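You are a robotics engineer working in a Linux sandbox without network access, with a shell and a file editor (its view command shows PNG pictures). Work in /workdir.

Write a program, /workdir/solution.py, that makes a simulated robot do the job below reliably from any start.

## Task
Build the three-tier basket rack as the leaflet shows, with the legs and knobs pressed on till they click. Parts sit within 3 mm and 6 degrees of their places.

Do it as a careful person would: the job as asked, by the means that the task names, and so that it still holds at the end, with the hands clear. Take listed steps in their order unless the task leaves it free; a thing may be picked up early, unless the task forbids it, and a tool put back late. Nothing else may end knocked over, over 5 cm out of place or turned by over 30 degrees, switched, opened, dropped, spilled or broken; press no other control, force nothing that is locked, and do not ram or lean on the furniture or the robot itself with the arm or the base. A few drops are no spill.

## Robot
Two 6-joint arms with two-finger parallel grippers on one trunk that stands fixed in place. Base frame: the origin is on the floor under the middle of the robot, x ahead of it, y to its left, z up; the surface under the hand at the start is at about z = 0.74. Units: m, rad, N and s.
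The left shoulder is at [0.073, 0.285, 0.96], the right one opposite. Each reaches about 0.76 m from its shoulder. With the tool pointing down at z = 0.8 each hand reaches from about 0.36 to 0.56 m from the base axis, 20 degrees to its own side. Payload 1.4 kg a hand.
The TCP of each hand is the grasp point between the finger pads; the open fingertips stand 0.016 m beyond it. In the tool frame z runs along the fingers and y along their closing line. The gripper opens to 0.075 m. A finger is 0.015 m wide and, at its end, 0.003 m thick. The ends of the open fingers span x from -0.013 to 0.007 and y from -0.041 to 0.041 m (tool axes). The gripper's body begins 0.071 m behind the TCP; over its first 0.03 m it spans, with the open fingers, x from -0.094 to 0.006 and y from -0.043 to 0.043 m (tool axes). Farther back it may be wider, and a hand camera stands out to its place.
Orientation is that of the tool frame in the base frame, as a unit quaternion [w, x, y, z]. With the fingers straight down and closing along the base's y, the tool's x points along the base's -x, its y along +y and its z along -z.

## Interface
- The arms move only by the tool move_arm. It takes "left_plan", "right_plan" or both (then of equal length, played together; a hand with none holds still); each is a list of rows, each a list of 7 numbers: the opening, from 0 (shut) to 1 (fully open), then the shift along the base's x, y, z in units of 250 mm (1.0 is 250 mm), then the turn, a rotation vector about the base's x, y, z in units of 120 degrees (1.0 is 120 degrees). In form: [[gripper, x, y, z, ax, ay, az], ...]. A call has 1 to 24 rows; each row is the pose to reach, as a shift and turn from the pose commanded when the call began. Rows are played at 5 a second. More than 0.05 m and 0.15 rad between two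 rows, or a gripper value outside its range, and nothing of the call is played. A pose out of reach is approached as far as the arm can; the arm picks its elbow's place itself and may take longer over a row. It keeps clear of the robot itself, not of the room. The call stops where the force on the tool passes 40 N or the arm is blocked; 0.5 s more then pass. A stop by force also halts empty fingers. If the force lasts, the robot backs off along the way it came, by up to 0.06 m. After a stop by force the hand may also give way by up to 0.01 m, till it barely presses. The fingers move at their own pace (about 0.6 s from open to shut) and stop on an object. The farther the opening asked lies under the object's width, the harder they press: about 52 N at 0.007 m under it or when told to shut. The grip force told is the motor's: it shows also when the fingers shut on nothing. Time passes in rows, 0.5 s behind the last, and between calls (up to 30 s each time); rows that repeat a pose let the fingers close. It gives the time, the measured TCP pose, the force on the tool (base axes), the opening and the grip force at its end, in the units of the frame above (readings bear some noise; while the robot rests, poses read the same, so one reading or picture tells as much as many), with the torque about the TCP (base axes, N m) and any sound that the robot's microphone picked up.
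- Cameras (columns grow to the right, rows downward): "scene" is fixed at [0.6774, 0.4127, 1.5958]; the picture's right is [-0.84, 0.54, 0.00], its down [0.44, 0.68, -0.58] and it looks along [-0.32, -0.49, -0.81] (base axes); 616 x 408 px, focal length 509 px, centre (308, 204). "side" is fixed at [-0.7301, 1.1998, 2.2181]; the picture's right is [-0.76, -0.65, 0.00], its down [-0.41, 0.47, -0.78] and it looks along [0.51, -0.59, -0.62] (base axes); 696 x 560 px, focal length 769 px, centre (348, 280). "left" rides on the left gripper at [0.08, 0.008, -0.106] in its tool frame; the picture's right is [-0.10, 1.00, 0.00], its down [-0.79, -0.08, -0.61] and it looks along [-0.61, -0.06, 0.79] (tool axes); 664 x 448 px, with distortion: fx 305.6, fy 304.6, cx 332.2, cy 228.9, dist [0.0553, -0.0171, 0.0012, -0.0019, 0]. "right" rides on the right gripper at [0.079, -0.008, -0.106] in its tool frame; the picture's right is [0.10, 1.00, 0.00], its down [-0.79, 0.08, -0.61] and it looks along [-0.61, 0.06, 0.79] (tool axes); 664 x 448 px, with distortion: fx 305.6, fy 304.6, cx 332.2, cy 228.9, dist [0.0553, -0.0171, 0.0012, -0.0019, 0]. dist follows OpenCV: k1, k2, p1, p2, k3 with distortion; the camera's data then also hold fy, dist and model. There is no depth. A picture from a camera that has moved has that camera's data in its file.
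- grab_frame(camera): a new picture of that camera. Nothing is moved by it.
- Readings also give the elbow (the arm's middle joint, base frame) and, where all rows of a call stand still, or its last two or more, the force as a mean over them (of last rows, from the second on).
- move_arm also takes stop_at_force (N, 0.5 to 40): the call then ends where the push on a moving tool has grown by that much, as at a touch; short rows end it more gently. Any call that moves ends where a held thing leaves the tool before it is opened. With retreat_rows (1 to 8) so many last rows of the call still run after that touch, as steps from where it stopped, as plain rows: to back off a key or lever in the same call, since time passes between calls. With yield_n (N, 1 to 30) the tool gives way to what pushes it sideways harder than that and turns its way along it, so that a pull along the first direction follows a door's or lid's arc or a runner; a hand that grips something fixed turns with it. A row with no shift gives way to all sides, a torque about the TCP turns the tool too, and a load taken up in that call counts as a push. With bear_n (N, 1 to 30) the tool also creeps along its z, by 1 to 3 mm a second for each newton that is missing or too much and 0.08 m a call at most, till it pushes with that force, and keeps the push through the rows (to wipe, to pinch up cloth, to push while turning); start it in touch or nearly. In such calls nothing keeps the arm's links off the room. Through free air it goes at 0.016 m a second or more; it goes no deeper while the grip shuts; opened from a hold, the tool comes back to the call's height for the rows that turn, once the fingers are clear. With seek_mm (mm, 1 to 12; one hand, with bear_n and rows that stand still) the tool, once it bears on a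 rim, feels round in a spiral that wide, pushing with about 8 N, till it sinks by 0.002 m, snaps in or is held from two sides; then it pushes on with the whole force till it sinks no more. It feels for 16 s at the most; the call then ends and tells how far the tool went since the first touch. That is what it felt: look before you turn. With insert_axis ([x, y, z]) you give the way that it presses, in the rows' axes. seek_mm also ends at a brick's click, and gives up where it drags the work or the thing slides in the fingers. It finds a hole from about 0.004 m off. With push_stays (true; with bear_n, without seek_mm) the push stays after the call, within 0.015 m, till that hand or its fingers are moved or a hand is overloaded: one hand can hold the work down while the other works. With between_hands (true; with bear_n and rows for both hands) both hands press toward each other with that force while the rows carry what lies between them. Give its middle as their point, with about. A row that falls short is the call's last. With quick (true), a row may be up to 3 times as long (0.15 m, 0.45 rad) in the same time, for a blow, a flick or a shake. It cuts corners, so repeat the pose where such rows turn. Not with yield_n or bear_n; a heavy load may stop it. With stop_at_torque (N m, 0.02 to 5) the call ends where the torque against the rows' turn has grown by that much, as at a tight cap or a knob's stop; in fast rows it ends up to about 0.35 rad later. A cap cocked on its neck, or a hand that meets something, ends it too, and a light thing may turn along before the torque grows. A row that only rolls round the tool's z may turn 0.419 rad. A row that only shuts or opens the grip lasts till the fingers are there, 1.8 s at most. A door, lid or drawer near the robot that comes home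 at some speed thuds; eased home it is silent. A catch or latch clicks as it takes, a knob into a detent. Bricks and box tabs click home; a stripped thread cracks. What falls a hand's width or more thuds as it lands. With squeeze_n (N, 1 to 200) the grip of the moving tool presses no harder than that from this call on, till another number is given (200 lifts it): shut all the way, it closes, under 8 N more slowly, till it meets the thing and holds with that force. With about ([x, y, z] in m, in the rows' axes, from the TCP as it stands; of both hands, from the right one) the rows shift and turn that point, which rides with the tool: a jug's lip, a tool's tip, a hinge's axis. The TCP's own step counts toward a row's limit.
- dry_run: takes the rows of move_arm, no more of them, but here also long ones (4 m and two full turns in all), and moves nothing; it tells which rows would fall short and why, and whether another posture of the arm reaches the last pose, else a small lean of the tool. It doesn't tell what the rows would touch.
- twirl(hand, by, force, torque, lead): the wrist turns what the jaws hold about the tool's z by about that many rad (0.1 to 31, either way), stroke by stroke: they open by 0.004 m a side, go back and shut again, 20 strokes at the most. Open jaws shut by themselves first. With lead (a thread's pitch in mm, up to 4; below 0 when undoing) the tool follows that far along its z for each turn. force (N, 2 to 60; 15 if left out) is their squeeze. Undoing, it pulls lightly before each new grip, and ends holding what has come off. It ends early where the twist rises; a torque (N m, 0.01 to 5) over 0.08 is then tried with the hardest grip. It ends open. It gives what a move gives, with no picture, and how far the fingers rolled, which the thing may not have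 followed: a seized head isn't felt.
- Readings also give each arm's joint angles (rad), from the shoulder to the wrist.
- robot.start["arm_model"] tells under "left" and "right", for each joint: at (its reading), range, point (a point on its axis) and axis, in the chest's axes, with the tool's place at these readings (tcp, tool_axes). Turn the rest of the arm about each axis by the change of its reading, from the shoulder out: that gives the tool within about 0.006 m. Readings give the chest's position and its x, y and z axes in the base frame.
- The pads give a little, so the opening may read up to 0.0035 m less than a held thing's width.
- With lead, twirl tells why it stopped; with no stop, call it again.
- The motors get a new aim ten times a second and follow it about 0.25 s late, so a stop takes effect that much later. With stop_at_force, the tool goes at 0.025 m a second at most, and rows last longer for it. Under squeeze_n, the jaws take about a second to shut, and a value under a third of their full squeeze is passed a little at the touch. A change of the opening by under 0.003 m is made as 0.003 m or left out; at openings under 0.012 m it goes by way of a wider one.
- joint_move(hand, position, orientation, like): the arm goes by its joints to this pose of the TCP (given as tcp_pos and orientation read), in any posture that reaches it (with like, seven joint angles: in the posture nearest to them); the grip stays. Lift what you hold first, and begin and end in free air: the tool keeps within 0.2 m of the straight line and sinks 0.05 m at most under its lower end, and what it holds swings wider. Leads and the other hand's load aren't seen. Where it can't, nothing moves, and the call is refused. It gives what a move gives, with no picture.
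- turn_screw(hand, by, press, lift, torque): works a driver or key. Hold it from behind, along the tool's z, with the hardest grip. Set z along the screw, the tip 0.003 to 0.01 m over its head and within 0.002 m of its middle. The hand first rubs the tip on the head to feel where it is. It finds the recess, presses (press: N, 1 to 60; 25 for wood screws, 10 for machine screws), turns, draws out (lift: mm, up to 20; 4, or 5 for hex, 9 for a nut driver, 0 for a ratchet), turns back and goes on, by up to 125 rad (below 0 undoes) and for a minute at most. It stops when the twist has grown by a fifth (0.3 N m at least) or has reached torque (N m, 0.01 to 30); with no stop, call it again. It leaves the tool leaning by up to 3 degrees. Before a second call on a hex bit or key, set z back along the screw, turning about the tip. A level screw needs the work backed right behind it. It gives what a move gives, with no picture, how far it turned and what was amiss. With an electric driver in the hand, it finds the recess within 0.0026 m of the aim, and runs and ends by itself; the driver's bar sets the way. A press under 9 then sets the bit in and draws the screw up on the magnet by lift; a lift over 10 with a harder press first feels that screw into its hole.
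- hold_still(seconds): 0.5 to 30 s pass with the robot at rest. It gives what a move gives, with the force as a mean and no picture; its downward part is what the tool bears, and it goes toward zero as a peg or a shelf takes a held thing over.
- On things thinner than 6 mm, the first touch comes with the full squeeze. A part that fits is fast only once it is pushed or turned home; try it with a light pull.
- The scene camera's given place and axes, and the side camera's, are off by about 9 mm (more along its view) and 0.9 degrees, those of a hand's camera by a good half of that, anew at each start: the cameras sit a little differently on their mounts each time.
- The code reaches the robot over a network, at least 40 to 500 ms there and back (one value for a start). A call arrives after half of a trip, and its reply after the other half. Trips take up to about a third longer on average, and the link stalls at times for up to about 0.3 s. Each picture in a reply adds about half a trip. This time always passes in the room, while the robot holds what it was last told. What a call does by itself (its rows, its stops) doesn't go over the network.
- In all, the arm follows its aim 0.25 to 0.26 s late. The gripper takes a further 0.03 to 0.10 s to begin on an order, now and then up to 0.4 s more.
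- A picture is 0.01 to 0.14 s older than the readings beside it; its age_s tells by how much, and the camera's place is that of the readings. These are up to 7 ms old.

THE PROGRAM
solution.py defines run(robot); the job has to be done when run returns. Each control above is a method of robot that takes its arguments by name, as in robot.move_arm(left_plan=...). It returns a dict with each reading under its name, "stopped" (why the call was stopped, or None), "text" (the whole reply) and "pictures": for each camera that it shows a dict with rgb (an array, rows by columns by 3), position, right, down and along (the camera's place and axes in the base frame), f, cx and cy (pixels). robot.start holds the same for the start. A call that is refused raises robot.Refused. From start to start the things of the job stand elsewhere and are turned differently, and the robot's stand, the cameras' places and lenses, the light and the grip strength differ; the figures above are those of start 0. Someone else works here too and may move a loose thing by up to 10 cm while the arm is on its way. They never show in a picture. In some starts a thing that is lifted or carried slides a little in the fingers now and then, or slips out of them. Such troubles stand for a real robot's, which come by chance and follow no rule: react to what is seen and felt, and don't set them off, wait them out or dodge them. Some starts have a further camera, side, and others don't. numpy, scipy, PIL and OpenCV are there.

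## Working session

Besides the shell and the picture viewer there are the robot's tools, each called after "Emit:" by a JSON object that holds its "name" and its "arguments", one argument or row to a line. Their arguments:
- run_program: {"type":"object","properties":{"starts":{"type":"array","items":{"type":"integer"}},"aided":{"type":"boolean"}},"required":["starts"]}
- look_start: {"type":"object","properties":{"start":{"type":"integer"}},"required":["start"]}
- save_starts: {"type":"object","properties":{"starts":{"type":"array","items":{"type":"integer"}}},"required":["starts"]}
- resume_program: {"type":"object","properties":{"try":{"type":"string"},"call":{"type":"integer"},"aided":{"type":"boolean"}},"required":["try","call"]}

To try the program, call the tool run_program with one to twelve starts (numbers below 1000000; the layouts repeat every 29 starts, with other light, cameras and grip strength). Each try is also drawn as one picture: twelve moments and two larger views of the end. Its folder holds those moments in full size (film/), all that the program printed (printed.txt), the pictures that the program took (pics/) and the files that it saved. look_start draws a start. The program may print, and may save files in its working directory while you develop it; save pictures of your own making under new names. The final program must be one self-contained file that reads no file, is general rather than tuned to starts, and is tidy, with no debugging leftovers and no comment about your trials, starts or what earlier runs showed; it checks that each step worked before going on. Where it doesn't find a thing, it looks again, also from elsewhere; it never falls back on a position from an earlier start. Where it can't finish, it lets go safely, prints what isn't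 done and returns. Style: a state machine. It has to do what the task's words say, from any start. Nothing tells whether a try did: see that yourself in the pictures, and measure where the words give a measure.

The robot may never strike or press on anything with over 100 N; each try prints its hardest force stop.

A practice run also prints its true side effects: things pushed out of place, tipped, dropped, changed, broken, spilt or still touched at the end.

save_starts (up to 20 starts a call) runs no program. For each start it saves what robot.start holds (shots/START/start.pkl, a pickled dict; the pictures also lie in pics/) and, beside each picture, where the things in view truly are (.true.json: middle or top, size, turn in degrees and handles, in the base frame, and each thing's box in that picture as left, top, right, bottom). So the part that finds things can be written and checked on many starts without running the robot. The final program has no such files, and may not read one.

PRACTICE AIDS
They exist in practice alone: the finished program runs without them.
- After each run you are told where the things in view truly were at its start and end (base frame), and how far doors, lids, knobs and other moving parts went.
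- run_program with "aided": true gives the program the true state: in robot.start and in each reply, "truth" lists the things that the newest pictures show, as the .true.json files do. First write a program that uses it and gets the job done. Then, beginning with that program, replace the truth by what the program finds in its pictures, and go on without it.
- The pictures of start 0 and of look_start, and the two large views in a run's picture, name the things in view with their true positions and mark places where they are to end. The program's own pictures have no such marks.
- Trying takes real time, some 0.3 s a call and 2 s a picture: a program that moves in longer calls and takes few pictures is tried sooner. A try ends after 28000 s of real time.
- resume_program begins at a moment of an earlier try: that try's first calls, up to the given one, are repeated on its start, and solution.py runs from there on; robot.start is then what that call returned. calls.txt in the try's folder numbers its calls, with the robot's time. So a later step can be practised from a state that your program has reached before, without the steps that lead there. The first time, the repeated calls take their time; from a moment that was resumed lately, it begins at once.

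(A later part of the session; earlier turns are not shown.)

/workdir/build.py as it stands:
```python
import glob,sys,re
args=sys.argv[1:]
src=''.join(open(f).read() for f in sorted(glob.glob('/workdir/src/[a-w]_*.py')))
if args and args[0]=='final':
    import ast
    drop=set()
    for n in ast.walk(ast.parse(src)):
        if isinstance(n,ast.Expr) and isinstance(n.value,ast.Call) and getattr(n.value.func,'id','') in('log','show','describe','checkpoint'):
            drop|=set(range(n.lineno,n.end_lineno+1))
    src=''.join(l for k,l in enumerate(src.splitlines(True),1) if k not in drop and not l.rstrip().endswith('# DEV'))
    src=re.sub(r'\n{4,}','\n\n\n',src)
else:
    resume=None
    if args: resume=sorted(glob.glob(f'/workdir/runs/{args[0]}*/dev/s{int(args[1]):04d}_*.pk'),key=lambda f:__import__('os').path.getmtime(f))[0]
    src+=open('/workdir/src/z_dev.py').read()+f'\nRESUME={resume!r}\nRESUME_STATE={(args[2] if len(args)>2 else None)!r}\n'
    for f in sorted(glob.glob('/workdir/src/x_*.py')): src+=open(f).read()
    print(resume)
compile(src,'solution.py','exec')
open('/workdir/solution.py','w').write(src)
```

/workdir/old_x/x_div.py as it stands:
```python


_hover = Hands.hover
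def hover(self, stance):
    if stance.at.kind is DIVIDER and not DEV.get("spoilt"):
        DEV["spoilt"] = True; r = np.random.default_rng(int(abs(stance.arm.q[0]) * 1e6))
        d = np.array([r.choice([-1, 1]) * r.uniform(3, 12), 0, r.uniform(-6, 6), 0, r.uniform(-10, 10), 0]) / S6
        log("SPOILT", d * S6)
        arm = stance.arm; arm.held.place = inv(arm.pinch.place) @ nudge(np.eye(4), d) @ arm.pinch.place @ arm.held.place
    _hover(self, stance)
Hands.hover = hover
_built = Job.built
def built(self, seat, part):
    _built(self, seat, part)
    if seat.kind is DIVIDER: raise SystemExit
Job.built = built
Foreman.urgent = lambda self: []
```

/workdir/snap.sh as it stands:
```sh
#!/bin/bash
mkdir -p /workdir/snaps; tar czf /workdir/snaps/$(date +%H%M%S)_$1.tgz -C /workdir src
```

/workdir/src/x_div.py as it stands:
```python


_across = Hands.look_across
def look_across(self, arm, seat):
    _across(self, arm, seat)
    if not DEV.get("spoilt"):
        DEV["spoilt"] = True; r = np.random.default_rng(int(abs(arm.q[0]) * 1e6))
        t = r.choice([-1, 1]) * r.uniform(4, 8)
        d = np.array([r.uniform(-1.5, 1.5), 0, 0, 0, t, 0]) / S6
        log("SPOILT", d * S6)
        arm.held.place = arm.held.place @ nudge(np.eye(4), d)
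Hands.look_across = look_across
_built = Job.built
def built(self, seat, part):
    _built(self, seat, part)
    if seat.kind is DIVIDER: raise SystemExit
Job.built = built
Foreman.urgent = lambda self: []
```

```bash
cd /workdir; mv src/x_div.py old_x/x_div2.py; for s in 2 4 6 7 10; do echo == $s; grep -E "SPOILT|ACROSS|PRINT|\] +(down|seen)|CHECK|missing" runs/027_start$s/log.txt | sed 's/  */ /g; s/ [0-9]*c\]/]/' | cut -c1-120 | awk '/missing/{m++; next} {print} END{print "searches",m}'; done; grep -B6 -A6 "leg can't" runs/027_start10/log.txt | grep -v "sag\|STATE" | cut -c1-170
```

```text
== 2
[63 144s] ACROSS facing 0.84 shown 0.85 score 0.87 edges 0.82 [ 0.9 0.01 3.51 0.21 -1.8 -0.04]
[63 144s] SPOILT [ 0.09 0. 0. 0. -5.18 0. ]
[67 150s] down 23.0 [-0.85 -0.45 21.57 0.13 0.01 -0.17] [-1.7 0.2 2.2]
[69 155s] down 12.0 [-0.85 -0.26 13.94 -0.13 0.01 0.04] [0.7 1.5 2.4]
[71 159s] down 0.0 [-0.64 0.88 11.36 0.1 -0.11 0.06] [0.7 1.3 5.6]
[77 173s] seen [ 1.11 0.16 10.18 -0.01 0.62 0.41]
[82 185s] ACROSS facing 0.86 shown 0.72 score 0.50 edges 0.74 [ 2.81 -0.03 -0.22 0.21 -4.88 0.05]
[90 203s] ACROSS facing 0.83 shown 0.85 score 0.90 edges 0.86 [ 0.26 0.03 -0.24 0.08 -0.09 -0.04]
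[96 211s] down 23.0 [-0.39 0.53 21.36 -0.07 0.08 0.07] [1.1 0.1 0.9]
[98 216s] down 12.0 [-0.6 0.3 11.07 -0.07 0.08 0.07] [-0.5 0.2 1.7]
[100 220s] down 0.0 [-1.16 0.26 -1. -0.19 0.08 0.07] [-3.8 -3.3 3.2]
[102 223s] seen [-0.5 -0.27 0.31 -0.12 0.14 -0.09]
[105 226s] CHECK divider shown 0.68 score 0.91 edges 0.98 [-0.44 -0.2 0.36 -0.18 -0.51 -0.03]
searches 
== 4
[64 145s] ACROSS facing 0.87 shown 0.87 score 0.75 edges 0.72 [ 1.2 0.01 0.13 -0.08 0.25 -0.08]
[64 145s] SPOILT [-0.6 0. 0. 0. -5.34 0. ]
[72 156s] down 23.0 [-1.14 -0.74 22.68 -0.17 0.14 0.07] [-2.7 -0.8 1.5]
[74 161s] down 12.0 [-0.49 0.16 15.33 -0.07 0.13 0.19] [0.6 0.7 2.3]
[76 165s] down 0.0 [ 0.34 -0.26 12.29 0.05 0.01 0.09] [-0.3 0. 6.7]
[82 178s] seen [ 1.18 -0.25 12.44 0.4 0.15 0.14]
[85 187s] ACROSS facing 0.79 shown 0.67 score 0.60 edges 0.83 [ 3.42 0.07 -0.4 -0.51 -4.67 0.26]
[93 206s] ACROSS facing 0.81 shown 0.84 score 0.80 edges 0.88 [-0.37 0.08 -0.92 -0.43 -0.72 0.05]
[99 214s] down 23.0 [ 0.17 0.64 26.11 0.11 -0.19 -0.09] [ 0.9 -0.2 2.1]
[101 219s] down 12.0 [ 0.58 0. 12.97 0.02 0.06 0.01] [ 0.2 -0.2 1.2]
[103 223s] down 0.0 [-0.39 -0.18 0.63 -0.08 0.18 0. ] [0.7 0.9 1.3]
[105 226s] seen [ 0.13 -0.07 0.89 0.04 -0.02 0.01]
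[108 228s] CHECK divider shown 0.74 score 0.96 edges 1.00 [-0.65 0.29 0.69 0.33 0.13 0.03]
searches 1
== 6
[94 218s] ACROSS facing -0.75 shown 0.86 score 0.91 edges 0.85 [ 0.61 0.05 -1.09 -0.23 -0.07 -0.05]
[94 218s] SPOILT [-1.13 0. 0. 0. 7.74 0. ]
[98 225s] down 23.0 [-0.04 0.74 22.56 0.24 -0.11 0.06] [ 0.8 -0.4 2.5]
[100 229s] down 12.0 [-0.04 1.02 20.56 0.22 -0.11 0.17] [-2.2 -0.6 5.5]
[106 242s] seen [-0.12 -0.07 20.58 0.31 -0.36 0.3 ]
[111 255s] ACROSS facing -0.84 shown 0.76 score 0.67 edges 0.84 [ 3.29 0.06 0.75 -0.29 -7.84 0.16]
[119 274s] ACROSS facing -0.88 shown 0.84 score 0.81 edges 0.76 [-0.21 0.06 0.27 -0.22 0.35 0.09]
[127 286s] down 23.0 [-0.26 0.31 22.96 0.24 -0.06 -0.12] [-0.5 0.6 1.5]
[129 290s] down 12.0 [ 0.8 0.04 12.57 0.12 -0.3 -0.01] [-0.1 0.3 2.5]
[131 295s] down 0.0 [-0.29 0.53 1.24 0.1 0.05 0.1 ] [ 0.2 -0.3 2.1]
[133 298s] seen [-0.64 -0.21 0.47 0.04 0.15 -0.08]
[136 301s] CHECK divider shown 0.58 score 0.92 edges 0.97 [-0.97 -0.27 0.14 -0.2 -0.32 -0.04]
searches 8
== 7
[54 127s] ACROSS facing 0.79 shown 0.87 score 0.85 edges 0.88 [ 0.45 -0.02 4.56 0.41 -1.26 -0.12]
[54 127s] SPOILT [-1.36 0. 0. 0. -4.92 0. ]
[60 136s] down 23.0 [ 0.44 0.71 21.64 -0.01 -0.09 0.1 ] [ 0.9 -0.6 2.3]
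[62 140s] down 12.0 [-0.29 0.12 14.22 -0.01 0.02 0.1 ] [-0.2 -0.3 2.6]
[64 145s] down 0.0 [-0.54 0.76 10.97 0.1 -0.2 0.12] [0.8 0.5 6.4]
[70 158s] seen [ 2.74 -0.03 7.99 -0.17 0.86 0.23]
[75 170s] ACROSS facing 0.81 shown 0.70 score 0.63 edges 0.97 [ 4.29 0.02 -0.07 0.18 -4.78 -0.05]
[81 185s] ACROSS facing 0.87 shown 0.85 score 0.77 edges 0.81 [ 0.49 0.06 0.2 0.07 0.13 -0.15]
[87 194s] down 23.0 [-0.62 -0.61 21.83 -0.13 0.03 -0.05] [0.8 1. 1.4]
[89 198s] down 12.0 [ 0.24 0.78 14.56 -0.01 -0.2 -0.03] [-0.2 0.5 0.8]
[91 203s] down 0.0 [ 0.67 0.99 1.66 0.1 -0.2 -0.02] [ 0.5 -0.1 2. ]
[93 206s] seen [-0.54 -0.13 -0.02 0.06 0.09 0.01]
[96 209s] CHECK divider shown 0.53 score 0.99 edges 0.98 [-0.12 -0.14 -0. -0.14 -0.21 0.02]
searches 3
== 10
[43 105s] PRINT the leg can't be made out where it was
[72 170s] ACROSS facing 0.91 shown 0.84 score 0.83 edges 0.77 [ 0.32 0.05 0.19 -0.26 0. 0.1 ]
[72 170s] SPOILT [0.52 0. 0. 0. 7.67 0. ]
[80 184s] down 23.0 [ 0.13 0.24 24.65 0.34 -0.36 -0.07] [4.4 2.9 0.4]
[82 189s] down 12.0 [-0.67 0.12 19.02 0.11 -0.13 0.04] [3.7 2.6 3.7]
[88 205s] down 0.0 [ 5.07 3.32 14.38 0.67 -1.49 -0.15] [-8.4 -3.5 4.7]
[94 219s] seen [-2.3 0.29 13.31 0.5 -2.04 -0.02]
[97 229s] ACROSS facing 0.87 shown 0.72 score 0.59 edges 0.77 [-5.35 -0.02 0.73 0.1 7.25 -0.13]
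[105 251s] ACROSS facing 0.81 shown 0.84 score 0.91 edges 0.87 [-0.01 0.06 0.14 -0.22 0.21 0.06]
[113 264s] down 23.0 [ 0.61 0.27 24.18 0.19 -0.28 0.18] [0.7 0.7 1.6]
[115 269s] down 12.0 [ 0.27 0.43 11.22 -0.03 0.07 0.04] [-5.3 -3.4 0.7]
[117 274s] down 0.0 [ 0.45 1.43 0.83 0.08 -0.16 0.06] [-3.4 -2.5 0.7]
[119 276s] seen [-0.82 0.03 0.27 0.26 0.04 -0.01]
[122 280s] CHECK divider shown 0.74 score 1.00 edges 1.00 [-1.5 -0.19 1.17 -0. -0.01 0.02]
searches 1
[40 96s 17c] focus knob shown 1.00 score 0.81 edges 0.86 [-0.93 -0.55  0.    0.    0.   -0.03] [ 0.    0.   -0.49 -0.   -0.07  0.  ]
[40 96s 19c] aside leg 5.075656701856492
[40 96s 19c] PLAN white leg l c0.6 at[475. 103. 760.] tilt0 ->  spot l c0.6 at[349. 238. 760.] tilt0 grasp [10.  0. 21.] [-1.  0. -0.]
[43 105s 19c] focus leg shown 1.00 score 0.01 edges 0.00 [-5.51 -0.86 -0.   -0.    0.    7.84] [-0.   -0.    0.03 -0.01  0.    0.  ]
[43 105s 20c] PRINT the leg can't be made out where it was
[43 105s 20c] missing [('leg', 'white')]
[45 110s 21c] site [ 0.45 -0.03] 90.0
```

```bash
cd /workdir; python3 build.py; ./snap.sh before028; ls src
```

```text
None
a_geom.py
b_shape.py
c_parts.py
d_vision.py
e_arm.py
f_kinds.py
g_find.py
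h_world.py
i_plan.py
j_rig.py
k_scout.py
l_hands.py
m_job.py
z_dev.py
```

Emit:
{"name": "run_program", "arguments": {
  "starts": [58,61,63,67,69,70,73,74,76,77,78,81]
}}

```text
start 58: the program ran to its end; ended at 1289 s after 514 calls; force stops 0; side effects: none; picture: runs/028_start58/film.png
truly, at the start (base frame, m): rack basket middle [0.55, -0.167, 0.767], turned 7.0 degrees; basket divider middle [0.323, -0.541, 0.771], turned -81.0 degrees; rack basket middle [0.544, 0.158, 0.767], turned 138.0 degrees; basket divider middle [0.359, -0.535, 0.771], turned -81.0 degrees; rack basket middle [0.544, -0.395, 0.767], turned -102.0 degrees; basket divider middle [0.394, -0.529, 0.771], turned -81.0 degrees; cutlery cup middle [0.329, -0.378, 0.762], turned -55.0 degrees; cutlery cup middle [0.369, -0.158, 0.762], turned 148.0 degrees; rack leg middle [0.445, -0.022, 0.75], turned -89.0 degrees; rack leg middle [0.261, -0.298, 0.75], turned -14.0 degrees; rack leg middle [0.378, 0.271, 0.75], turned 55.0 degrees; rack leg middle [0.35, -0.067, 0.75], turned 8.0 degrees; rack leg middle [0.304, 0.129, 0.75], turned 77.0 degrees; rack leg middle [0.314, 0.219, 0.75], turned 88.0 degrees; rack leg middle [0.376, -0.005, 0.75], turned -12.0 degrees; rack leg middle [0.273, -0.105, 0.75], turned 82.0 degrees
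truly, at the end (base frame, m): rack basket middle [0.428, -0.02, 0.767], turned 79.0 degrees; basket divider middle [0.428, -0.02, 0.769], turned -11.0 degrees; rack basket middle [0.428, -0.02, 0.869], turned 79.0 degrees; basket divider middle [0.428, -0.02, 0.871], turned -11.0 degrees; rack basket middle [0.427, -0.02, 0.971], turned -101.0 degrees; basket divider middle [0.427, -0.021, 0.973], turned -11.0 degrees; cutlery cup middle [0.406, -0.128, 0.966], turned -11.0 degrees; cutlery cup middle [0.448, 0.087, 0.966], turned 169.0 degrees; rack leg middle [0.504, 0.057, 0.92], turned 162.0 degrees; rack leg middle [0.351, -0.096, 0.92], turned 40.0 degrees; rack leg middle [0.505, 0.057, 0.818], turned 150.0 degrees; rack leg middle [0.387, 0.08, 0.92], turned -142.0 degrees; rack leg middle [0.352, -0.096, 0.818], turned 131.0 degrees; rack leg middle [0.47, -0.12, 0.818], turned 138.0 degrees; rack leg middle [0.469, -0.12, 0.92], turned -170.0 degrees; rack leg middle [0.387, 0.08, 0.818], turned -130.0 degrees
The rack is built.
calls 514 sim 1288.7 cpu 68 real 2090

start 61: the program ran to its end; ended at 1245 s after 503 calls; force stops 0; side effects: none; picture: runs/028_start61/film.png
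truly, at the start (base frame, m): rack basket middle [0.439, -0.182, 0.767], turned 77.0 degrees; basket divider middle [0.342, -0.5, 0.771], turned -88.0 degrees; rack basket middle [0.546, 0.152, 0.767], turned -136.0 degrees; basket divider middle [0.378, -0.499, 0.771], turned -88.0 degrees; rack basket middle [0.557, -0.438, 0.767], turned -71.0 degrees; basket divider middle [0.414, -0.497, 0.771], turned -88.0 degrees; cutlery cup middle [0.302, 0.206, 0.762], turned 22.0 degrees; cutlery cup middle [0.295, -0.302, 0.762], turned 146.0 degrees; rack leg middle [0.25, -0.085, 0.75], turned -91.0 degrees; rack leg middle [0.642, -0.139, 0.75], turned -128.0 degrees; rack leg middle [0.238, -0.165, 0.75], turned -166.0 degrees; rack leg middle [0.311, -0.166, 0.75], turned 73.0 degrees; rack leg middle [0.345, 0.072, 0.75], turned 12.0 degrees; rack leg middle [0.353, -0.002, 0.75], turned 159.0 degrees; rack leg middle [0.376, 0.153, 0.75], turned -104.0 degrees; rack leg middle [0.312, -0.091, 0.75], turned 7.0 degrees
truly, at the end (base frame, m): rack basket middle [0.465, -0.091, 0.767], turned 81.0 degrees; basket divider middle [0.464, -0.092, 0.769], turned -10.0 degrees; rack basket middle [0.465, -0.091, 0.869], turned -100.0 degrees; basket divider middle [0.466, -0.091, 0.871], turned -10.0 degrees; rack basket middle [0.465, -0.092, 0.971], turned -100.0 degrees; basket divider middle [0.465, -0.092, 0.973], turned -10.0 degrees; cutlery cup middle [0.448, -0.2, 0.966], turned -10.0 degrees; cutlery cup middle [0.482, 0.016, 0.966], turned 170.0 degrees; rack leg middle [0.51, -0.19, 0.92], turned 14.0 degrees; rack leg middle [0.391, -0.17, 0.92], turned 139.0 degrees; rack leg middle [0.421, 0.008, 0.92], turned 133.0 degrees; rack leg middle [0.509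, -0.19, 0.818], turned -171.0 degrees; rack leg middle [0.54, -0.012, 0.92], turned 152.0 degrees; rack leg middle [0.421, 0.007, 0.818], turned -141.0 degrees; rack leg middle [0.539, -0.012, 0.818], turned 147.0 degrees; rack leg middle [0.391, -0.17, 0.818], turned 109.0 degrees
there is no room to grip the basket that way
The rack is built.
calls 503 sim 1245.0 cpu 63 real 1967

start 63: the program ran to its end; ended at 1267 s after 581 calls; force stops 0; side effects: none; picture: runs/028_start63/film.png
truly, at the start (base frame, m): rack basket middle [0.518, -0.16, 0.767], turned -87.0 degrees; basket divider middle [0.361, -0.436, 0.771], turned -82.0 degrees; rack basket middle [0.611, 0.179, 0.767], turned -92.0 degrees; basket divider middle [0.397, -0.432, 0.771], turned -82.0 degrees; rack basket middle [0.612, -0.483, 0.767], turned 175.0 degrees; basket divider middle [0.432, -0.427, 0.771], turned -82.0 degrees; cutlery cup middle [0.385, -0.251, 0.762], turned -43.0 degrees; cutlery cup middle [0.669, -0.212, 0.762], turned -135.0 degrees; rack leg middle [0.429, 0.146, 0.75], turned 172.0 degrees; rack leg middle [0.41, -0.005, 0.75], turned -160.0 degrees; rack leg middle [0.346, -0.158, 0.75], turned 44.0 degrees; rack leg middle [0.459, 0.253, 0.75], turned 128.0 degrees; rack leg middle [0.353, 0.203, 0.75], turned -6.0 degrees; rack leg middle [0.657, -0.061, 0.75], turned 10.0 degrees; rack leg middle [0.365, 0.31, 0.75], turned -16.0 degrees; rack leg middle [0.465, 0.072, 0.75], turned -17.0 degrees
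truly, at the end (base frame, m): rack basket middle [0.413, 0.019, 0.767], turned -100.0 degrees; basket divider middle [0.414, 0.019, 0.769], turned -10.0 degrees; rack basket middle [0.413, 0.019, 0.869], turned -100.0 degrees; basket divider middle [0.413, 0.019, 0.871], turned -10.0 degrees; rack basket middle [0.413, 0.018, 0.971], turned -100.0 degrees; basket divider middle [0.413, 0.018, 0.973], turned -10.0 degrees; cutlery cup middle [0.394, -0.089, 0.966], turned -10.0 degrees; cutlery cup middle [0.434, 0.126, 0.966], turned 170.0 degrees; rack leg middle [0.457, -0.08, 0.818], turned 120.0 degrees; rack leg middle [0.457, -0.08, 0.92], turned 149.0 degrees; rack leg middle [0.338, -0.059, 0.92], turned 42.0 degrees; rack leg middle [0.369, 0.118, 0.92], turned 141.0 degrees; rack leg middle [0.487, 0.097, 0.92], turned 151.0 degrees; rack leg middle [0.338, -0.059, 0.818], turned -108.0 degrees; rack leg middle [0.369, 0.118, 0.818], turned 109.0 degrees; rack leg middle [0.488, 0.097, 0.818], turned 162.0 degrees
the leg has slid in the fingers
there is no room to grip the cup that way
The rack is built.
calls 581 sim 1266.5 cpu 79 real 2079

start 67: the program ran to its end; ended at 1264 s after 602 calls; force stops 0; side effects: none; picture: runs/028_start67/film.png
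truly, at the start (base frame, m): rack basket middle [0.606, -0.154, 0.767], turned -179.0 degrees; basket divider middle [0.347, -0.332, 0.771], turned -92.0 degrees; rack basket middle [0.576, 0.146, 0.767], turned -103.0 degrees; basket divider middle [0.383, -0.333, 0.771], turned -92.0 degrees; rack basket middle [0.613, -0.397, 0.767], turned 121.0 degrees; basket divider middle [0.419, -0.335, 0.771], turned -92.0 degrees; cutlery cup middle [0.416, 0.056, 0.762], turned -170.0 degrees; cutlery cup middle [0.337, -0.046, 0.762], turned -146.0 degrees; rack leg middle [0.342, 0.435, 0.75], turned -169.0 degrees; rack leg middle [0.418, 0.129, 0.75], turned 171.0 degrees; rack leg middle [0.343, 0.194, 0.75], turned 34.0 degrees; rack leg middle [0.297, -0.105, 0.75], turned 141.0 degrees; rack leg middle [0.411, 0.298, 0.75], turned -49.0 degrees; rack leg middle [0.322, 0.328, 0.75], turned 18.0 degrees; rack leg middle [0.649, -0.028, 0.75], turned 174.0 degrees; rack leg middle [0.427, -0.037, 0.75], turned -178.0 degrees
truly, at the end (base frame, m): rack basket middle [0.429, -0.061, 0.767], turned 90.0 degrees; basket divider middle [0.429, -0.061, 0.769], turned 0.0 degrees; rack basket middle [0.428, -0.061, 0.869], turned -90.0 degrees; basket divider middle [0.428, -0.061, 0.871], turned 0.0 degrees; rack basket middle [0.428, -0.061, 0.971], turned 90.0 degrees; basket divider middle [0.429, -0.061, 0.973], turned 180.0 degrees; cutlery cup middle [0.428, -0.171, 0.966], turned 0.0 degrees; cutlery cup middle [0.426, 0.048, 0.966], turned 180.0 degrees; rack leg middle [0.488, 0.029, 0.92], turned -49.0 degrees; rack leg middle [0.488, -0.151, 0.92], turned -160.0 degrees; rack leg middle [0.368, -0.151, 0.818], turned 130.0 degrees; rack leg middle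 [0.488, -0.151, 0.818], turned -65.0 degrees; rack leg middle [0.369, 0.029, 0.818], turned 119.0 degrees; rack leg middle [0.489, 0.029, 0.818], turned 152.0 degrees; rack leg middle [0.368, 0.029, 0.92], turned 39.0 degrees; rack leg middle [0.368, -0.151, 0.92], turned -47.0 degrees
the cup can't be made out where it was
The rack is built.
calls 602 sim 1263.9 cpu 88 real 2110

start 69: the program ran to its end; ended at 1307 s after 620 calls; force stops 0; side effects: none; picture: runs/028_start69/film.png
truly, at the start (base frame, m): rack basket middle [0.664, -0.159, 0.767], turned 7.0 degrees; basket divider middle [0.432, -0.435, 0.771], turned -99.0 degrees; rack basket middle [0.665, 0.178, 0.767], turned -93.0 degrees; basket divider middle [0.468, -0.441, 0.771], turned -99.0 degrees; rack basket middle [0.66, -0.409, 0.767], turned -106.0 degrees; basket divider middle [0.503, -0.447, 0.771], turned -99.0 degrees; cutlery cup middle [0.445, -0.018, 0.762], turned 91.0 degrees; cutlery cup middle [0.515, 0.102, 0.762], turned -39.0 degrees; rack leg middle [0.383, 0.072, 0.75], turned -34.0 degrees; rack leg middle [0.418, 0.163, 0.75], turned 152.0 degrees; rack leg middle [0.536, -0.028, 0.75], turned -163.0 degrees; rack leg middle [0.47, -0.145, 0.75], turned -24.0 degrees; rack leg middle [0.695, 0.016, 0.75], turned 149.0 degrees; rack leg middle [0.375, 0.226, 0.75], turned -167.0 degrees; rack leg middle [0.521, 0.184, 0.75], turned 22.0 degrees; rack leg middle [0.505, -0.214, 0.75], turned 34.0 degrees
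truly, at the end (base frame, m): rack basket middle [0.42, -0.005, 0.767], turned 88.0 degrees; basket divider middle [0.419, -0.005, 0.769], turned -1.0 degrees; rack basket middle [0.419, -0.006, 0.869], turned -91.0 degrees; basket divider middle [0.42, -0.006, 0.871], turned -2.0 degrees; rack basket middle [0.419, -0.006, 0.971], turned -91.0 degrees; basket divider middle [0.42, -0.006, 0.973], turned -1.0 degrees; cutlery cup middle [0.416, -0.116, 0.966], turned -1.0 degrees; cutlery cup middle [0.421, 0.103, 0.966], turned 179.0 degrees; rack leg middle [0.477, -0.097, 0.818], turned -142.0 degrees; rack leg middle [0.362, 0.086, 0.92], turned -152.0 degrees; rack leg middle [0.477, -0.097, 0.92], turned -107.0 degrees; rack leg middle [0.357, -0.094, 0.92], turned -135.0 degrees; rack leg middle [0.482, 0.083, 0.818], turned -133.0 degrees; rack leg middle [0.357, -0.094, 0.818], turned 127.0 degrees; rack leg middle [0.362, 0.086, 0.818], turned 140.0 degrees; rack leg middle [0.482, 0.083, 0.92], turned -111.0 degrees
the green basket isn't where it was
the leg in the fingers can't be made out
the leg in the fingers can't be made out
The rack is built.
calls 620 sim 1306.8 cpu 89 real 2061

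start 70: the program ran to its end; ended at 1825 s after 674 calls; force stops 0; side effects: none; picture: runs/028_start70/film.png
truly, at the start (base frame, m): rack basket middle [0.516, -0.242, 0.767], turned 3.0 degrees; basket divider middle [0.314, -0.46, 0.771], turned -90.0 degrees; rack basket middle [0.523, 0.096, 0.767], turned -101.0 degrees; basket divider middle [0.35, -0.46, 0.771], turned -90.0 degrees; rack basket middle [0.549, -0.47, 0.767], turned -3.0 degrees; basket divider middle [0.386, -0.46, 0.771], turned -90.0 degrees; cutlery cup middle [0.363, 0.038, 0.762], turned 112.0 degrees; cutlery cup middle [0.338, -0.197, 0.762], turned 162.0 degrees; rack leg middle [0.259, -0.107, 0.75], turned -109.0 degrees; rack leg middle [0.495, 0.306, 0.75], turned 73.0 degrees; rack leg middle [0.586, -0.089, 0.75], turned -126.0 degrees; rack leg middle [0.347, -0.097, 0.75], turned -42.0 degrees; rack leg middle [0.327, -0.035, 0.75], turned -164.0 degrees; rack leg middle [0.364, 0.286, 0.75], turned -136.0 degrees; rack leg middle [0.351, 0.187, 0.75], turned -150.0 degrees; rack leg middle [0.423, 0.266, 0.75], turned 86.0 degrees
truly, at the end (base frame, m): rack basket middle [0.439, -0.119, 0.767], turned 79.0 degrees; basket divider middle [0.439, -0.118, 0.769], turned -11.0 degrees; rack basket middle [0.439, -0.118, 0.869], turned -101.0 degrees; basket divider middle [0.438, -0.118, 0.871], turned -11.0 degrees; rack basket middle [0.549, -0.47, 0.767], turned -3.0 degrees; basket divider middle [0.386, -0.46, 0.771], turned -90.0 degrees; cutlery cup middle [0.356, -0.337, 0.762], turned 95.0 degrees; cutlery cup middle [0.382, 0.118, 0.762], turned -64.0 degrees; rack leg middle [0.363, -0.196, 0.92], turned 98.0 degrees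; rack leg middle [0.481, -0.218, 0.92], turned -92.0 degrees; rack leg middle [0.547, -0.089, 0.75], turned -23.0 degrees; rack leg middle [0.514, -0.041, 0.818], turned -107.0 degrees; rack leg middle [0.481, -0.218, 0.818], turned 102.0 degrees; rack leg middle [0.397, -0.019, 0.818], turned 141.0 degrees; rack leg middle [0.363, -0.196, 0.818], turned 116.0 degrees; rack leg middle [0.514, -0.041, 0.92], turned -33.0 degrees
there is no room to grip the leg that way
there is no room to grip the leg that way
there is no room to grip the leg that way
there is no room to grip the leg that way
the leg in the fingers can't be made out
the leg has slid in the fingers
there is no way to bring a white leg to its place
there is no way to bring a white leg to its place
no white leg can be found
there is no way to bring a white leg to its place
no white leg can be found
no white leg can be found
no white leg can be found
there is no way to bring a white leg to its place
no white leg can be found
no white leg can be found
no white leg can be found
there is no way to bring a white leg to its place
there is no way to bring a white leg to its place
there is no way to bring a white leg to its place
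no white leg can be found
Not done: white leg, red basket, white divider, black knob, black knob, black knob, black knob, blue cup, blue cup
calls 674 sim 1825.0 cpu 176 real 2495

start 73: the program ran to its end; ended at 1241 s after 545 calls; force stops 0; side effects: none; picture: runs/028_start73/film.png
truly, at the start (base frame, m): rack basket middle [0.528, -0.235, 0.767], turned 130.0 degrees; basket divider middle [0.334, -0.452, 0.771], turned -94.0 degrees; rack basket middle [0.649, 0.125, 0.767], turned 11.0 degrees; basket divider middle [0.37, -0.454, 0.771], turned -94.0 degrees; rack basket middle [0.644, -0.552, 0.767], turned -107.0 degrees; basket divider middle [0.405, -0.457, 0.771], turned -94.0 degrees; cutlery cup middle [0.374, -0.044, 0.762], turned 118.0 degrees; cutlery cup middle [0.357, -0.187, 0.762], turned -78.0 degrees; rack leg middle [0.409, 0.2, 0.75], turned -24.0 degrees; rack leg middle [0.387, 0.044, 0.75], turned 8.0 degrees; rack leg middle [0.533, -0.059, 0.75], turned -52.0 degrees; rack leg middle [0.469, -0.002, 0.75], turned 175.0 degrees; rack leg middle [0.473, 0.1, 0.75], turned 52.0 degrees; rack leg middle [0.301, 0.04, 0.75], turned -96.0 degrees; rack leg middle [0.501, 0.256, 0.75], turned -174.0 degrees; rack leg middle [0.6, -0.007, 0.75], turned -15.0 degrees
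truly, at the end (base frame, m): rack basket middle [0.451, -0.077, 0.767], turned 98.0 degrees; basket divider middle [0.451, -0.077, 0.769], turned 8.0 degrees; rack basket middle [0.451, -0.077, 0.869], turned -82.0 degrees; basket divider middle [0.452, -0.077, 0.871], turned 8.0 degrees; rack basket middle [0.451, -0.078, 0.971], turned -82.0 degrees; basket divider middle [0.451, -0.078, 0.973], turned 8.0 degrees; cutlery cup middle [0.467, -0.186, 0.966], turned 8.0 degrees; cutlery cup middle [0.434, 0.03, 0.966], turned -172.0 degrees; rack leg middle [0.498, 0.02, 0.92], turned 150.0 degrees; rack leg middle [0.523, -0.158, 0.818], turned 107.0 degrees; rack leg middle [0.523, -0.158, 0.92], turned -162.0 degrees; rack leg middle [0.379, 0.004, 0.818], turned 150.0 degrees; rack leg middle [0.379, 0.003, 0.92], turned -64.0 degrees; rack leg middle [0.404, -0.175, 0.818], turned 130.0 degrees; rack leg middle [0.405, -0.175, 0.92], turned -63.0 degrees; rack leg middle [0.498, 0.021, 0.818], turned 122.0 degrees
the leg has slid in the fingers
the leg can't be made out where it was
The rack is built.
calls 545 sim 1240.7 cpu 77 real 1970

start 74: the program ran to its end; ended at 2302 s after 882 calls; force stops 6, the hardest at 40 N; side effects: none; picture: runs/028_start74/film.png
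truly, at the start (base frame, m): rack basket middle [0.506, -0.058, 0.767], turned -173.0 degrees; basket divider middle [0.38, -0.446, 0.771], turned -116.0 degrees; rack basket middle [0.679, 0.209, 0.767], turned 76.0 degrees; basket divider middle [0.413, -0.462, 0.771], turned -116.0 degrees; rack basket middle [0.598, -0.449, 0.767], turned -93.0 degrees; basket divider middle [0.445, -0.477, 0.771], turned -116.0 degrees; cutlery cup middle [0.436, -0.235, 0.762], turned 136.0 degrees; cutlery cup middle [0.675, -0.01, 0.762], turned -131.0 degrees; rack leg middle [0.332, -0.007, 0.75], turned -11.0 degrees; rack leg middle [0.355, 0.106, 0.75], turned -113.0 degrees; rack leg middle [0.462, 0.168, 0.75], turned -2.0 degrees; rack leg middle [0.469, 0.302, 0.75], turned -164.0 degrees; rack leg middle [0.488, 0.064, 0.75], turned 63.0 degrees; rack leg middle [0.378, 0.245, 0.75], turned 112.0 degrees; rack leg middle [0.351, 0.398, 0.75], turned 97.0 degrees; rack leg middle [0.566, 0.055, 0.75], turned -7.0 degrees
truly, at the end (base frame, m): rack basket middle [0.471, -0.072, 0.767], turned 91.0 degrees; basket divider middle [0.471, -0.072, 0.769], turned -179.0 degrees; rack basket middle [0.47, -0.072, 0.869], turned 91.0 degrees; basket divider middle [0.471, -0.071, 0.973], turned -179.0 degrees; rack basket middle [0.471, -0.071, 0.971], turned -89.0 degrees; basket divider middle [0.47, -0.072, 0.871], turned -179.0 degrees; cutlery cup middle [0.474, -0.181, 0.966], turned 1.0 degrees; cutlery cup middle [0.572, -0.04, 0.769], turned -114.0 degrees; rack leg middle [0.408, 0.017, 0.92], turned -125.0 degrees; rack leg middle [0.529, 0.019, 0.818], turned 141.0 degrees; rack leg middle [0.412, -0.163, 0.92], turned 127.0 degrees; rack leg middle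 [0.532, -0.161, 0.92], turned 110.0 degrees; rack leg middle [0.412, -0.163, 0.818], turned 97.0 degrees; rack leg middle [0.409, 0.017, 0.818], turned 129.0 degrees; rack leg middle [0.528, 0.019, 0.92], turned 119.0 degrees; rack leg middle [0.532, -0.161, 0.818], turned 144.0 degrees
the right arm was stopped: stopped in row 5 (right hand): the force on the tool passed its limit at 40 N (the readings are from after the stop); the commanded pose is now the measured one
the cup can't be made out where it was
the cup can't be made out where it was
the right arm was stopped: stopped in row 5 (right hand): the force on the tool passed its limit at 40 N (the readings are from after the stop); the commanded pose is now the measured one
the basket has slid in the fingers
the leg has slid in the fingers
there is no way to bring a white leg to its place
there is no room to grip the leg that way
there is no way to bring a white leg to its place
there is no way to bring a white leg to its place
there is no way to bring a white leg to its place
there is no way to bring a white leg to its place
there is no way to bring a white leg to its place
there is no way to bring a white leg to its place
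there is no way to bring a white leg to its place
there is no way to bring a white leg to its place
there is no room to grip the leg that way
there is no way to bring a white leg to its place
the right arm was stopped: stopped in row 10 (right hand): the force on the tool passed its limit at 40 N (the readings are from after the stop); the commanded pose is now the measured one
the right arm was stopped: stopped in row 4 (right hand): the force on the tool passed its limit at 40 N (the readings are from after the stop); the commanded pose is now the measured one
there is no way to bring a blue cup to its place
no blue cup can be found
there is no way to bring a blue cup to its place
there is no way to bring a blue cup to its place
there is no way to bring a blue cup to its place
there is no way to bring a blue cup to its place
no blue cup can be found
there is no way to bring a blue cup to its place
there is no way to bring a blue cup to its place
there is no way to bring a blue cup to its place
there is no way to bring a blue cup to its place
there is no way to bring a blue cup to its place
no blue cup can be found
there is no way to bring a blue cup to its place
there is no way to bring a blue cup to its place
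Not done: blue cup
calls 882 sim 2302.1 cpu 156 real 3249

start 76: the program ran to its end; ended at 1335 s after 652 calls; force stops 0; side effects: none; picture: runs/028_start76/film.png
truly, at the start (base frame, m): rack basket middle [0.51, -0.1, 0.767], turned -90.0 degrees; basket divider middle [0.35, -0.392, 0.771], turned -104.0 degrees; rack basket middle [0.627, 0.252, 0.767], turned -64.0 degrees; basket divider middle [0.385, -0.401, 0.771], turned -104.0 degrees; rack basket middle [0.596, -0.426, 0.767], turned -103.0 degrees; basket divider middle [0.42, -0.409, 0.771], turned -104.0 degrees; cutlery cup middle [0.398, -0.008, 0.762], turned 81.0 degrees; cutlery cup middle [0.393, -0.205, 0.762], turned -88.0 degrees; rack leg middle [0.337, -0.033, 0.75], turned -97.0 degrees; rack leg middle [0.368, 0.266, 0.75], turned -30.0 degrees; rack leg middle [0.451, 0.096, 0.75], turned 175.0 degrees; rack leg middle [0.554, 0.04, 0.75], turned 7.0 degrees; rack leg middle [0.373, 0.17, 0.75], turned -138.0 degrees; rack leg middle [0.677, 0.043, 0.75], turned 173.0 degrees; rack leg middle [0.657, -0.101, 0.75], turned -17.0 degrees; rack leg middle [0.677, -0.029, 0.75], turned -23.0 degrees
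truly, at the end (base frame, m): rack basket middle [0.473, -0.067, 0.767], turned -88.0 degrees; basket divider middle [0.472, -0.066, 0.769], turned 2.0 degrees; rack basket middle [0.472, -0.067, 0.869], turned -88.0 degrees; basket divider middle [0.473, -0.066, 0.871], turned 2.0 degrees; rack basket middle [0.472, -0.067, 0.971], turned -88.0 degrees; basket divider middle [0.472, -0.067, 0.973], turned 2.0 degrees; cutlery cup middle [0.474, -0.176, 0.966], turned 2.0 degrees; cutlery cup middle [0.47, 0.043, 0.966], turned -178.0 degrees; rack leg middle [0.529, 0.025, 0.92], turned 133.0 degrees; rack leg middle [0.409, 0.021, 0.818], turned 121.0 degrees; rack leg middle [0.415, -0.158, 0.92], turned -81.0 degrees; rack leg middle [0.536, -0.154, 0.818], turned 97.0 degrees; rack leg middle [0.416, -0.159, 0.818], turned 123.0 degrees; rack leg middle [0.409, 0.021, 0.92], turned -95.0 degrees; rack leg middle [0.535, -0.155, 0.92], turned -148.0 degrees; rack leg middle [0.529, 0.026, 0.818], turned -154.0 degrees
there is no room to grip the leg that way
the leg can't be made out where it was
the leg has slid in the fingers
the basket has slid in the fingers
the right hand can't make out the leg
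The rack is built.
calls 652 sim 1334.7 cpu 100 real 2087

start 77: the program ran to its end; ended at 1376 s after 586 calls; force stops 0; side effects: none; picture: runs/028_start77/film.png
truly, at the start (base frame, m): rack basket middle [0.423, 0.06, 0.767], turned 92.0 degrees; basket divider middle [0.358, -0.289, 0.771], turned -95.0 degrees; rack basket middle [0.601, 0.344, 0.767], turned 2.0 degrees; basket divider middle [0.394, -0.292, 0.771], turned -95.0 degrees; rack basket middle [0.598, -0.237, 0.767], turned 99.0 degrees; basket divider middle [0.43, -0.295, 0.771], turned -95.0 degrees; cutlery cup middle [0.276, -0.1, 0.762], turned -136.0 degrees; cutlery cup middle [0.583, -0.049, 0.762], turned -158.0 degrees; rack leg middle [0.438, 0.192, 0.75], turned 34.0 degrees; rack leg middle [0.583, 0.174, 0.75], turned 70.0 degrees; rack leg middle [0.365, 0.425, 0.75], turned -4.0 degrees; rack leg middle [0.349, -0.088, 0.75], turned 143.0 degrees; rack leg middle [0.388, 0.362, 0.75], turned 1.0 degrees; rack leg middle [0.487, 0.207, 0.75], turned 170.0 degrees; rack leg middle [0.603, 0.012, 0.75], turned 6.0 degrees; rack leg middle [0.545, 0.077, 0.75], turned -112.0 degrees
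truly, at the end (base frame, m): rack basket middle [0.439, 0.034, 0.767], turned 88.0 degrees; basket divider middle [0.44, 0.034, 0.769], turned 179.0 degrees; rack basket middle [0.439, 0.035, 0.869], turned -92.0 degrees; basket divider middle [0.394, -0.292, 0.771], turned -95.0 degrees; rack basket middle [0.598, -0.237, 0.767], turned 99.0 degrees; basket divider middle [0.439, 0.035, 0.871], turned 178.0 degrees; cutlery cup middle [0.276, -0.1, 0.762], turned -136.0 degrees; cutlery cup middle [0.418, 0.284, 0.762], turned 175.0 degrees; rack leg middle [0.381, 0.126, 0.92], turned 85.0 degrees; rack leg middle [0.381, 0.126, 0.818], turned 149.0 degrees; rack leg middle [0.377, -0.054, 0.818], turned 148.0 degrees; rack leg middle [0.496, -0.057, 0.92], turned 45.0 degrees; rack leg middle [0.501, 0.123, 0.92], turned 157.0 degrees; rack leg middle [0.497, -0.057, 0.818], turned 116.0 degrees; rack leg middle [0.501, 0.122, 0.818], turned -110.0 degrees; rack leg middle [0.545, 0.077, 0.75], turned -112.0 degrees
there is no room to grip the leg that way
the leg won't go on
there is no way to bring a white leg to its place
no white leg can be found
there is no way to bring a white leg to its place
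there is no way to bring a white leg to its place
there is no way to bring a white leg to its place
there is no way to bring a white leg to its place
there is no way to bring a white leg to its place
no white leg can be found
there is no way to bring a white leg to its place
there is no way to bring a white leg to its place
no white leg can be found
there is no way to bring a white leg to its place
there is no way to bring a white leg to its place
there is no way to bring a white leg to its place
there is no way to bring a white leg to its place
Not done: white leg, red basket, white divider, black knob, black knob, black knob, black knob, blue cup, blue cup
calls 586 sim 1375.6 cpu 146 real 1966

start 78: the program ran to its end; ended at 1238 s after 597 calls; force stops 0; side effects: none; picture: runs/028_start78/film.png
truly, at the start (base frame, m): rack basket middle [0.51, 0.0, 0.767], turned -90.0 degrees; basket divider middle [0.391, -0.25, 0.771], turned -113.0 degrees; rack basket middle [0.601, 0.239, 0.767], turned -74.0 degrees; basket divider middle [0.424, -0.264, 0.771], turned -113.0 degrees; rack basket middle [0.634, -0.287, 0.767], turned 92.0 degrees; basket divider middle [0.457, -0.278, 0.771], turned -113.0 degrees; cutlery cup middle [0.367, -0.001, 0.762], turned 15.0 degrees; cutlery cup middle [0.393, 0.153, 0.762], turned 32.0 degrees; rack leg middle [0.328, 0.304, 0.75], turned 164.0 degrees; rack leg middle [0.382, 0.495, 0.75], turned -125.0 degrees; rack leg middle [0.477, 0.437, 0.75], turned -61.0 degrees; rack leg middle [0.355, 0.241, 0.75], turned -19.0 degrees; rack leg middle [0.463, 0.175, 0.75], turned 82.0 degrees; rack leg middle [0.683, 0.06, 0.75], turned 57.0 degrees; rack leg middle [0.652, -0.022, 0.75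], turned -130.0 degrees; rack leg middle [0.373, 0.379, 0.75], turned -47.0 degrees
truly, at the end (base frame, m): rack basket middle [0.431, 0.003, 0.767], turned -89.0 degrees; basket divider middle [0.432, 0.002, 0.769], turned -180.0 degrees; rack basket middle [0.431, 0.002, 0.869], turned -89.0 degrees; basket divider middle [0.431, 0.002, 0.871], turned -179.0 degrees; rack basket middle [0.431, 0.003, 0.971], turned 91.0 degrees; basket divider middle [0.431, 0.003, 0.973], turned -179.0 degrees; cutlery cup middle [0.43, 0.112, 0.966], turned -179.0 degrees; cutlery cup middle [0.435, -0.107, 0.966], turned 1.0 degrees; rack leg middle [0.37, 0.092, 0.818], turned -37.0 degrees; rack leg middle [0.49, 0.093, 0.92], turned -52.0 degrees; rack leg middle [0.372, -0.088, 0.818], turned 129.0 degrees; rack leg middle [0.492, -0.087, 0.92], turned -56.0 degrees; rack leg middle [0.37, 0.091, 0.92], turned 137.0 degrees; rack leg middle [0.492, -0.087, 0.818], turned -81.0 degrees; rack leg middle [0.49, 0.093, 0.818], turned 150.0 degrees; rack leg middle [0.372, -0.089, 0.92], turned 132.0 degrees
the cup can't be made out where it was
there is no room to grip the leg that way
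The rack is built.
calls 597 sim 1237.9 cpu 83 real 1976

start 81: the program ran to its end; ended at 1478 s after 688 calls; force stops 0; side effects: none; picture: runs/028_start81/film.png
truly, at the start (base frame, m): rack basket middle [0.559, -0.059, 0.767], turned 178.0 degrees; basket divider middle [0.414, -0.41, 0.771], turned -90.0 degrees; rack basket middle [0.576, 0.244, 0.767], turned 174.0 degrees; basket divider middle [0.45, -0.41, 0.771], turned -90.0 degrees; rack basket middle [0.617, -0.369, 0.767], turned 107.0 degrees; basket divider middle [0.486, -0.41, 0.771], turned -90.0 degrees; cutlery cup middle [0.413, 0.167, 0.762], turned 150.0 degrees; cutlery cup middle [0.392, -0.015, 0.762], turned 106.0 degrees; rack leg middle [0.348, 0.109, 0.75], turned 91.0 degrees; rack leg middle [0.719, 0.084, 0.75], turned 165.0 degrees; rack leg middle [0.624, 0.073, 0.75], turned -127.0 degrees; rack leg middle [0.42, 0.334, 0.75], turned 56.0 degrees; rack leg middle [0.539, 0.071, 0.75], turned 2.0 degrees; rack leg middle [0.742, -0.064, 0.75], turned -101.0 degrees; rack leg middle [0.562, -0.164, 0.75], turned -79.0 degrees; rack leg middle [0.438, 0.071, 0.75], turned -20.0 degrees
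truly, at the end (base frame, m): rack basket middle [0.453, -0.083, 0.767], turned 90.0 degrees; basket divider middle [0.453, -0.084, 0.769], turned 0.0 degrees; rack basket middle [0.453, -0.083, 0.869], turned 90.0 degrees; basket divider middle [0.454, -0.084, 0.871], turned 0.0 degrees; rack basket middle [0.453, -0.084, 0.971], turned 90.0 degrees; basket divider middle [0.454, -0.084, 0.973], turned 0.0 degrees; cutlery cup middle [0.454, 0.025, 0.966], turned 180.0 degrees; cutlery cup middle [0.453, -0.193, 0.966], turned 0.0 degrees; rack leg middle [0.393, 0.006, 0.818], turned -52.0 degrees; rack leg middle [0.394, 0.007, 0.92], turned -8.0 degrees; rack leg middle [0.514, 0.006, 0.92], turned 49.0 degrees; rack leg middle [0.393, -0.174, 0.818], turned 120.0 degrees; rack leg middle [0.513, -0.174, 0.92], turned -70.0 degrees; rack leg middle [0.513, 0.007, 0.818], turned -104.0 degrees; rack leg middle [0.513, -0.173, 0.818], turned -110.0 degrees; rack leg middle [0.393, -0.173, 0.92], turned -68.0 degrees
there is no room to grip the leg that way
there is no room to grip the leg that way
the right hand can't make out the leg
The rack is built.
calls 688 sim 1477.7 cpu 104 real 2250
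```

```bash
cd /workdir; p(){ grep -E "PLAN|PRINT|site|missing|raked" runs/$1/log.txt | sed 's/array//g; s/  */ /g; s/\[ /[/g; s/ [0-9]*s [0-9]*c\]/]/; s/grasp.*//; s/PLAN //; s/white //; s/\. / /g; s/\.\]/]/g' | awk '/missing/{m++; next} {if(m) print "   searches x" m; m=0; print}' | cut -c1-120; }; p 028_start77 | head -50; echo; p 028_start70 | head -60
```

```text
[30] site [0.44 0.03] 90.0
[30] green basket l c0.4 at[417 152 773] tilt0 -> spot l c0.4 at[438 122 773] tilt0 
[44] divider r c0.5 at[352 -295 784] tilt18 -> SEAT r c0.3 at[439 29 782] tilt18 
[73] blue cup l c0.9 at[578 -43 766] tilt36 -> spot l c1.0 at[414 291 766] tilt36 
[87] leg l c1.0 at[543 85 760] tilt18 -> pass l c0.6 at[415 199 932] tilt40 r c0.5 at[408 176 927] tilt85 -> SEAT r c0.2
[90] PRINT there is no room to grip the leg that way
[90] leg r c1.4 at[576 6 757] tilt36 -> pass r c0.3 at[318 111 842] tilt75 l c0.7 at[337 134 853] tilt51 -> SEAT l c0.2 
[119] leg l c0.6 at[505 202 760] tilt0 -> pass l c0.2 at[449 160 835] tilt31 r c0.5 at[425 139 840] tilt66 -> SEAT r c0.
[147] leg l c1.1 at[571 150 760] tilt10 -> pass l c0.1 at[377 165 832] tilt27 r c0.5 at[378 123 843] tilt63 -> SEAT r c0
[237] PRINT the leg won't go on
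[237] leg r c0.0 at[373 -60 861] tilt16 -> SEAT r c0.8 at[383 120 833] tilt18 
[251] leg l c0.9 at[363 425 760] tilt27 -> SEAT l c1.4 at[373 -54 814] tilt63 
[272] yellow basket l c0.5 at[507 339 772] tilt9 -> SEAT l c0.5 at[440 123 873] tilt9 
[298] divider r c0.6 at[427 -299 783] tilt27 -> SEAT r c0.4 at[437 29 882] tilt27 
[329] leg l c0.9 at[370 362 760] tilt27 -> SEAT l c1.3 at[493 122 905] tilt63 
[346] leg r c0.8 at[368 -104 760] tilt9 -> pass r c0.8 at[363 -99 953] tilt19 l c0.5 at[326 -85 943] tilt80 -> SEAT l c0
[377] leg l c1.4 at[427 204 757] tilt36 -> SEAT l c2.8 at[381 131 931] tilt54 
[395] PRINT there is no way to bring a leg to its place
   searches x8
[419] PRINT no leg can be found
   searches x1
[422] PRINT there is no way to bring a leg to its place
   searches x4
[432] PRINT there is no way to bring a leg to its place
   searches x6
[447] PRINT there is no way to bring a leg to its place
   searches x4
[458] PRINT there is no way to bring a leg to its place
   searches x4
[469] PRINT there is no way to bring a leg to its place
   searches x8
[495] PRINT no leg can be found
   searches x2
[500] PRINT there is no way to bring a leg to its place
   searches x7
[518] PRINT there is no way to bring a leg to its place
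   searches x8
[541] PRINT no leg can be found
   searches x3
[549] PRINT there is no way to bring a leg to its place
   searches x6
[565] PRINT there is no way to bring a leg to its place
   searches x1
[567] PRINT there is no way to bring a leg to its place
   searches x6
[585] PRINT there is no way to bring a leg to its place
[586] PRINT Not done: leg, red basket, white divider, black knob, black knob, black knob, black knob, blue cup, blue cup

   searches x5
[42] site [0.45 0.04] 90.0
[42] blue cup r c0.3 at[364 35 768] tilt0 -> spot r c0.2 at[355 -341 768] tilt0 
[56] leg l c0.8 at[488 287 760] tilt9 -> spot l c0.6 at[303 66 760] tilt9 
[70] blue cup r c0.3 at[338 -180 768] tilt9 -> spot r c0.4 at[363 102 768] tilt9 
[84] black knob r c0.5 at[470 -99 762] tilt0 -> spot r c0.5 at[281 6 762] tilt0 
[96] leg r c0.6 at[353 -111 760] tilt0 -> spot r c0.6 at[265 -220 760] tilt0 
[109] green basket r c0.5 at[420 -251 773] tilt0 -> spot r c0.4 at[421 -212 773] tilt0 
   searches x5
[136] divider r c0.3 at[310 -461 784] tilt9 -> SEAT r c0.3 at[437 -121 782] tilt9 
[165] leg l c1.2 at[339 -35 760] tilt27 -> SEAT l c1.3 at[506 -36 803] tilt63 
[169] PRINT there is no room to grip the leg that way
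[169] leg l c0.7 at[336 -35 760] tilt0 -> pass l c0.2 at[427 130 831] tilt35 r c0.4 at[411 103 839] tilt61 -> SEAT r c0.
[196] RAKE leg [584 -94] r c4.0 at[609 -85 758] tilt32 roll97 pull35 beyond33
[201] raked [1.92 0.63 2.64 0.09 -0.7 0.08] [5.8 2.7 -1.4]
   searches x2
[208] RAKE leg [565 -94] r c3.7 at[589 -84 759] tilt20 roll67 pull35 beyond31
[214] raked [3.58 2.15 3.73 0.08 -0.79 -0.09] [6 1.9 -2.6]
   searches x5
[230] leg r c1.0 at[552 -76 759] tilt18 -> pass r c0.3 at[326 -111 875] tilt23 l c0.6 at[302 -101 882] tilt52 -> SEAT l 
[232] PRINT there is no room to grip the leg that way
[232] leg r c1.8 at[553 -77 759] tilt18 -> spot r c1.0 at[562 -291 759] tilt18 
[234] PRINT there is no room to grip the leg that way
[234] leg r c0.9 at[267 -216 760] tilt27 -> SEAT r c1.3 at[511 -51 834] tilt63 
[254] leg l c1.1 at[308 97 760] tilt27 -> SEAT l c1.2 at[359 -191 834] tilt63 
[257] PRINT there is no room to grip the leg that way
[257] leg l c1.1 at[334 175 760] tilt27 -> SEAT l c1.2 at[359 -191 834] tilt63 
[279] leg l c1.4 at[349 270 759] tilt36 -> SEAT l c1.0 at[387 -19 836] tilt54 
[301] yellow basket l c0.5 at[535 182 771] tilt27 -> SEAT l c0.6 at[451 -33 872] tilt27 
[321] divider r c0.4 at[346 -462 784] tilt18 -> SEAT r c0.3 at[434 -124 883] tilt18 
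[346] leg l c0.6 at[303 67 760] tilt0 -> pass l c0.3 at[332 106 847] tilt50 r c0.4 at[311 87 863] tilt40 -> SEAT r c0.2 
[376] leg l c0.6 at[420 249 760] tilt0 -> pass l c0.4 at[299 93 834] tilt43 r c0.5 at[275 76 845] tilt61 -> SEAT r c0.3 
[404] leg l c0.7 at[266 -89 760] tilt0 -> pass l c0.2 at[429 195 830] tilt51 r c0.5 at[415 157 845] tilt70 -> SEAT r c0.
[414] PRINT the leg in the fingers can't be made out
[414] leg l c0.0 at[428 195 829] tilt51 -> pass l c0.3 at[353 107 847] tilt54 r c0.5 at[336 70 867] tilt64 -> SEAT r c0.
[416] PRINT the leg has slid in the fingers
[416] leg l c0.0 at[353 107 846] tilt54 -> spot l c0.1 at[325 184 776] tilt7 
[424] leg l c0.9 at[342 201 760] tilt27 -> SEAT l c1.2 at[358 -191 926] tilt63 
[442] PRINT there is no way to bring a leg to its place
   searches x4
[452] PRINT there is no way to bring a leg to its place
   searches x8
[474] PRINT no leg can be found
   searches x4
[485] PRINT there is no way to bring a leg to its place
   searches x8
[504] PRINT no leg can be found
   searches x8
[524] PRINT no leg can be found
   searches x8
[542] PRINT no leg can be found
   searches x3
[552] PRINT there is no way to bring a leg to its place
   searches x8
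[572] PRINT no leg can be found
   searches x8
[589] PRINT no leg can be found
   searches x8
[608] PRINT no leg can be found
   searches x3
```

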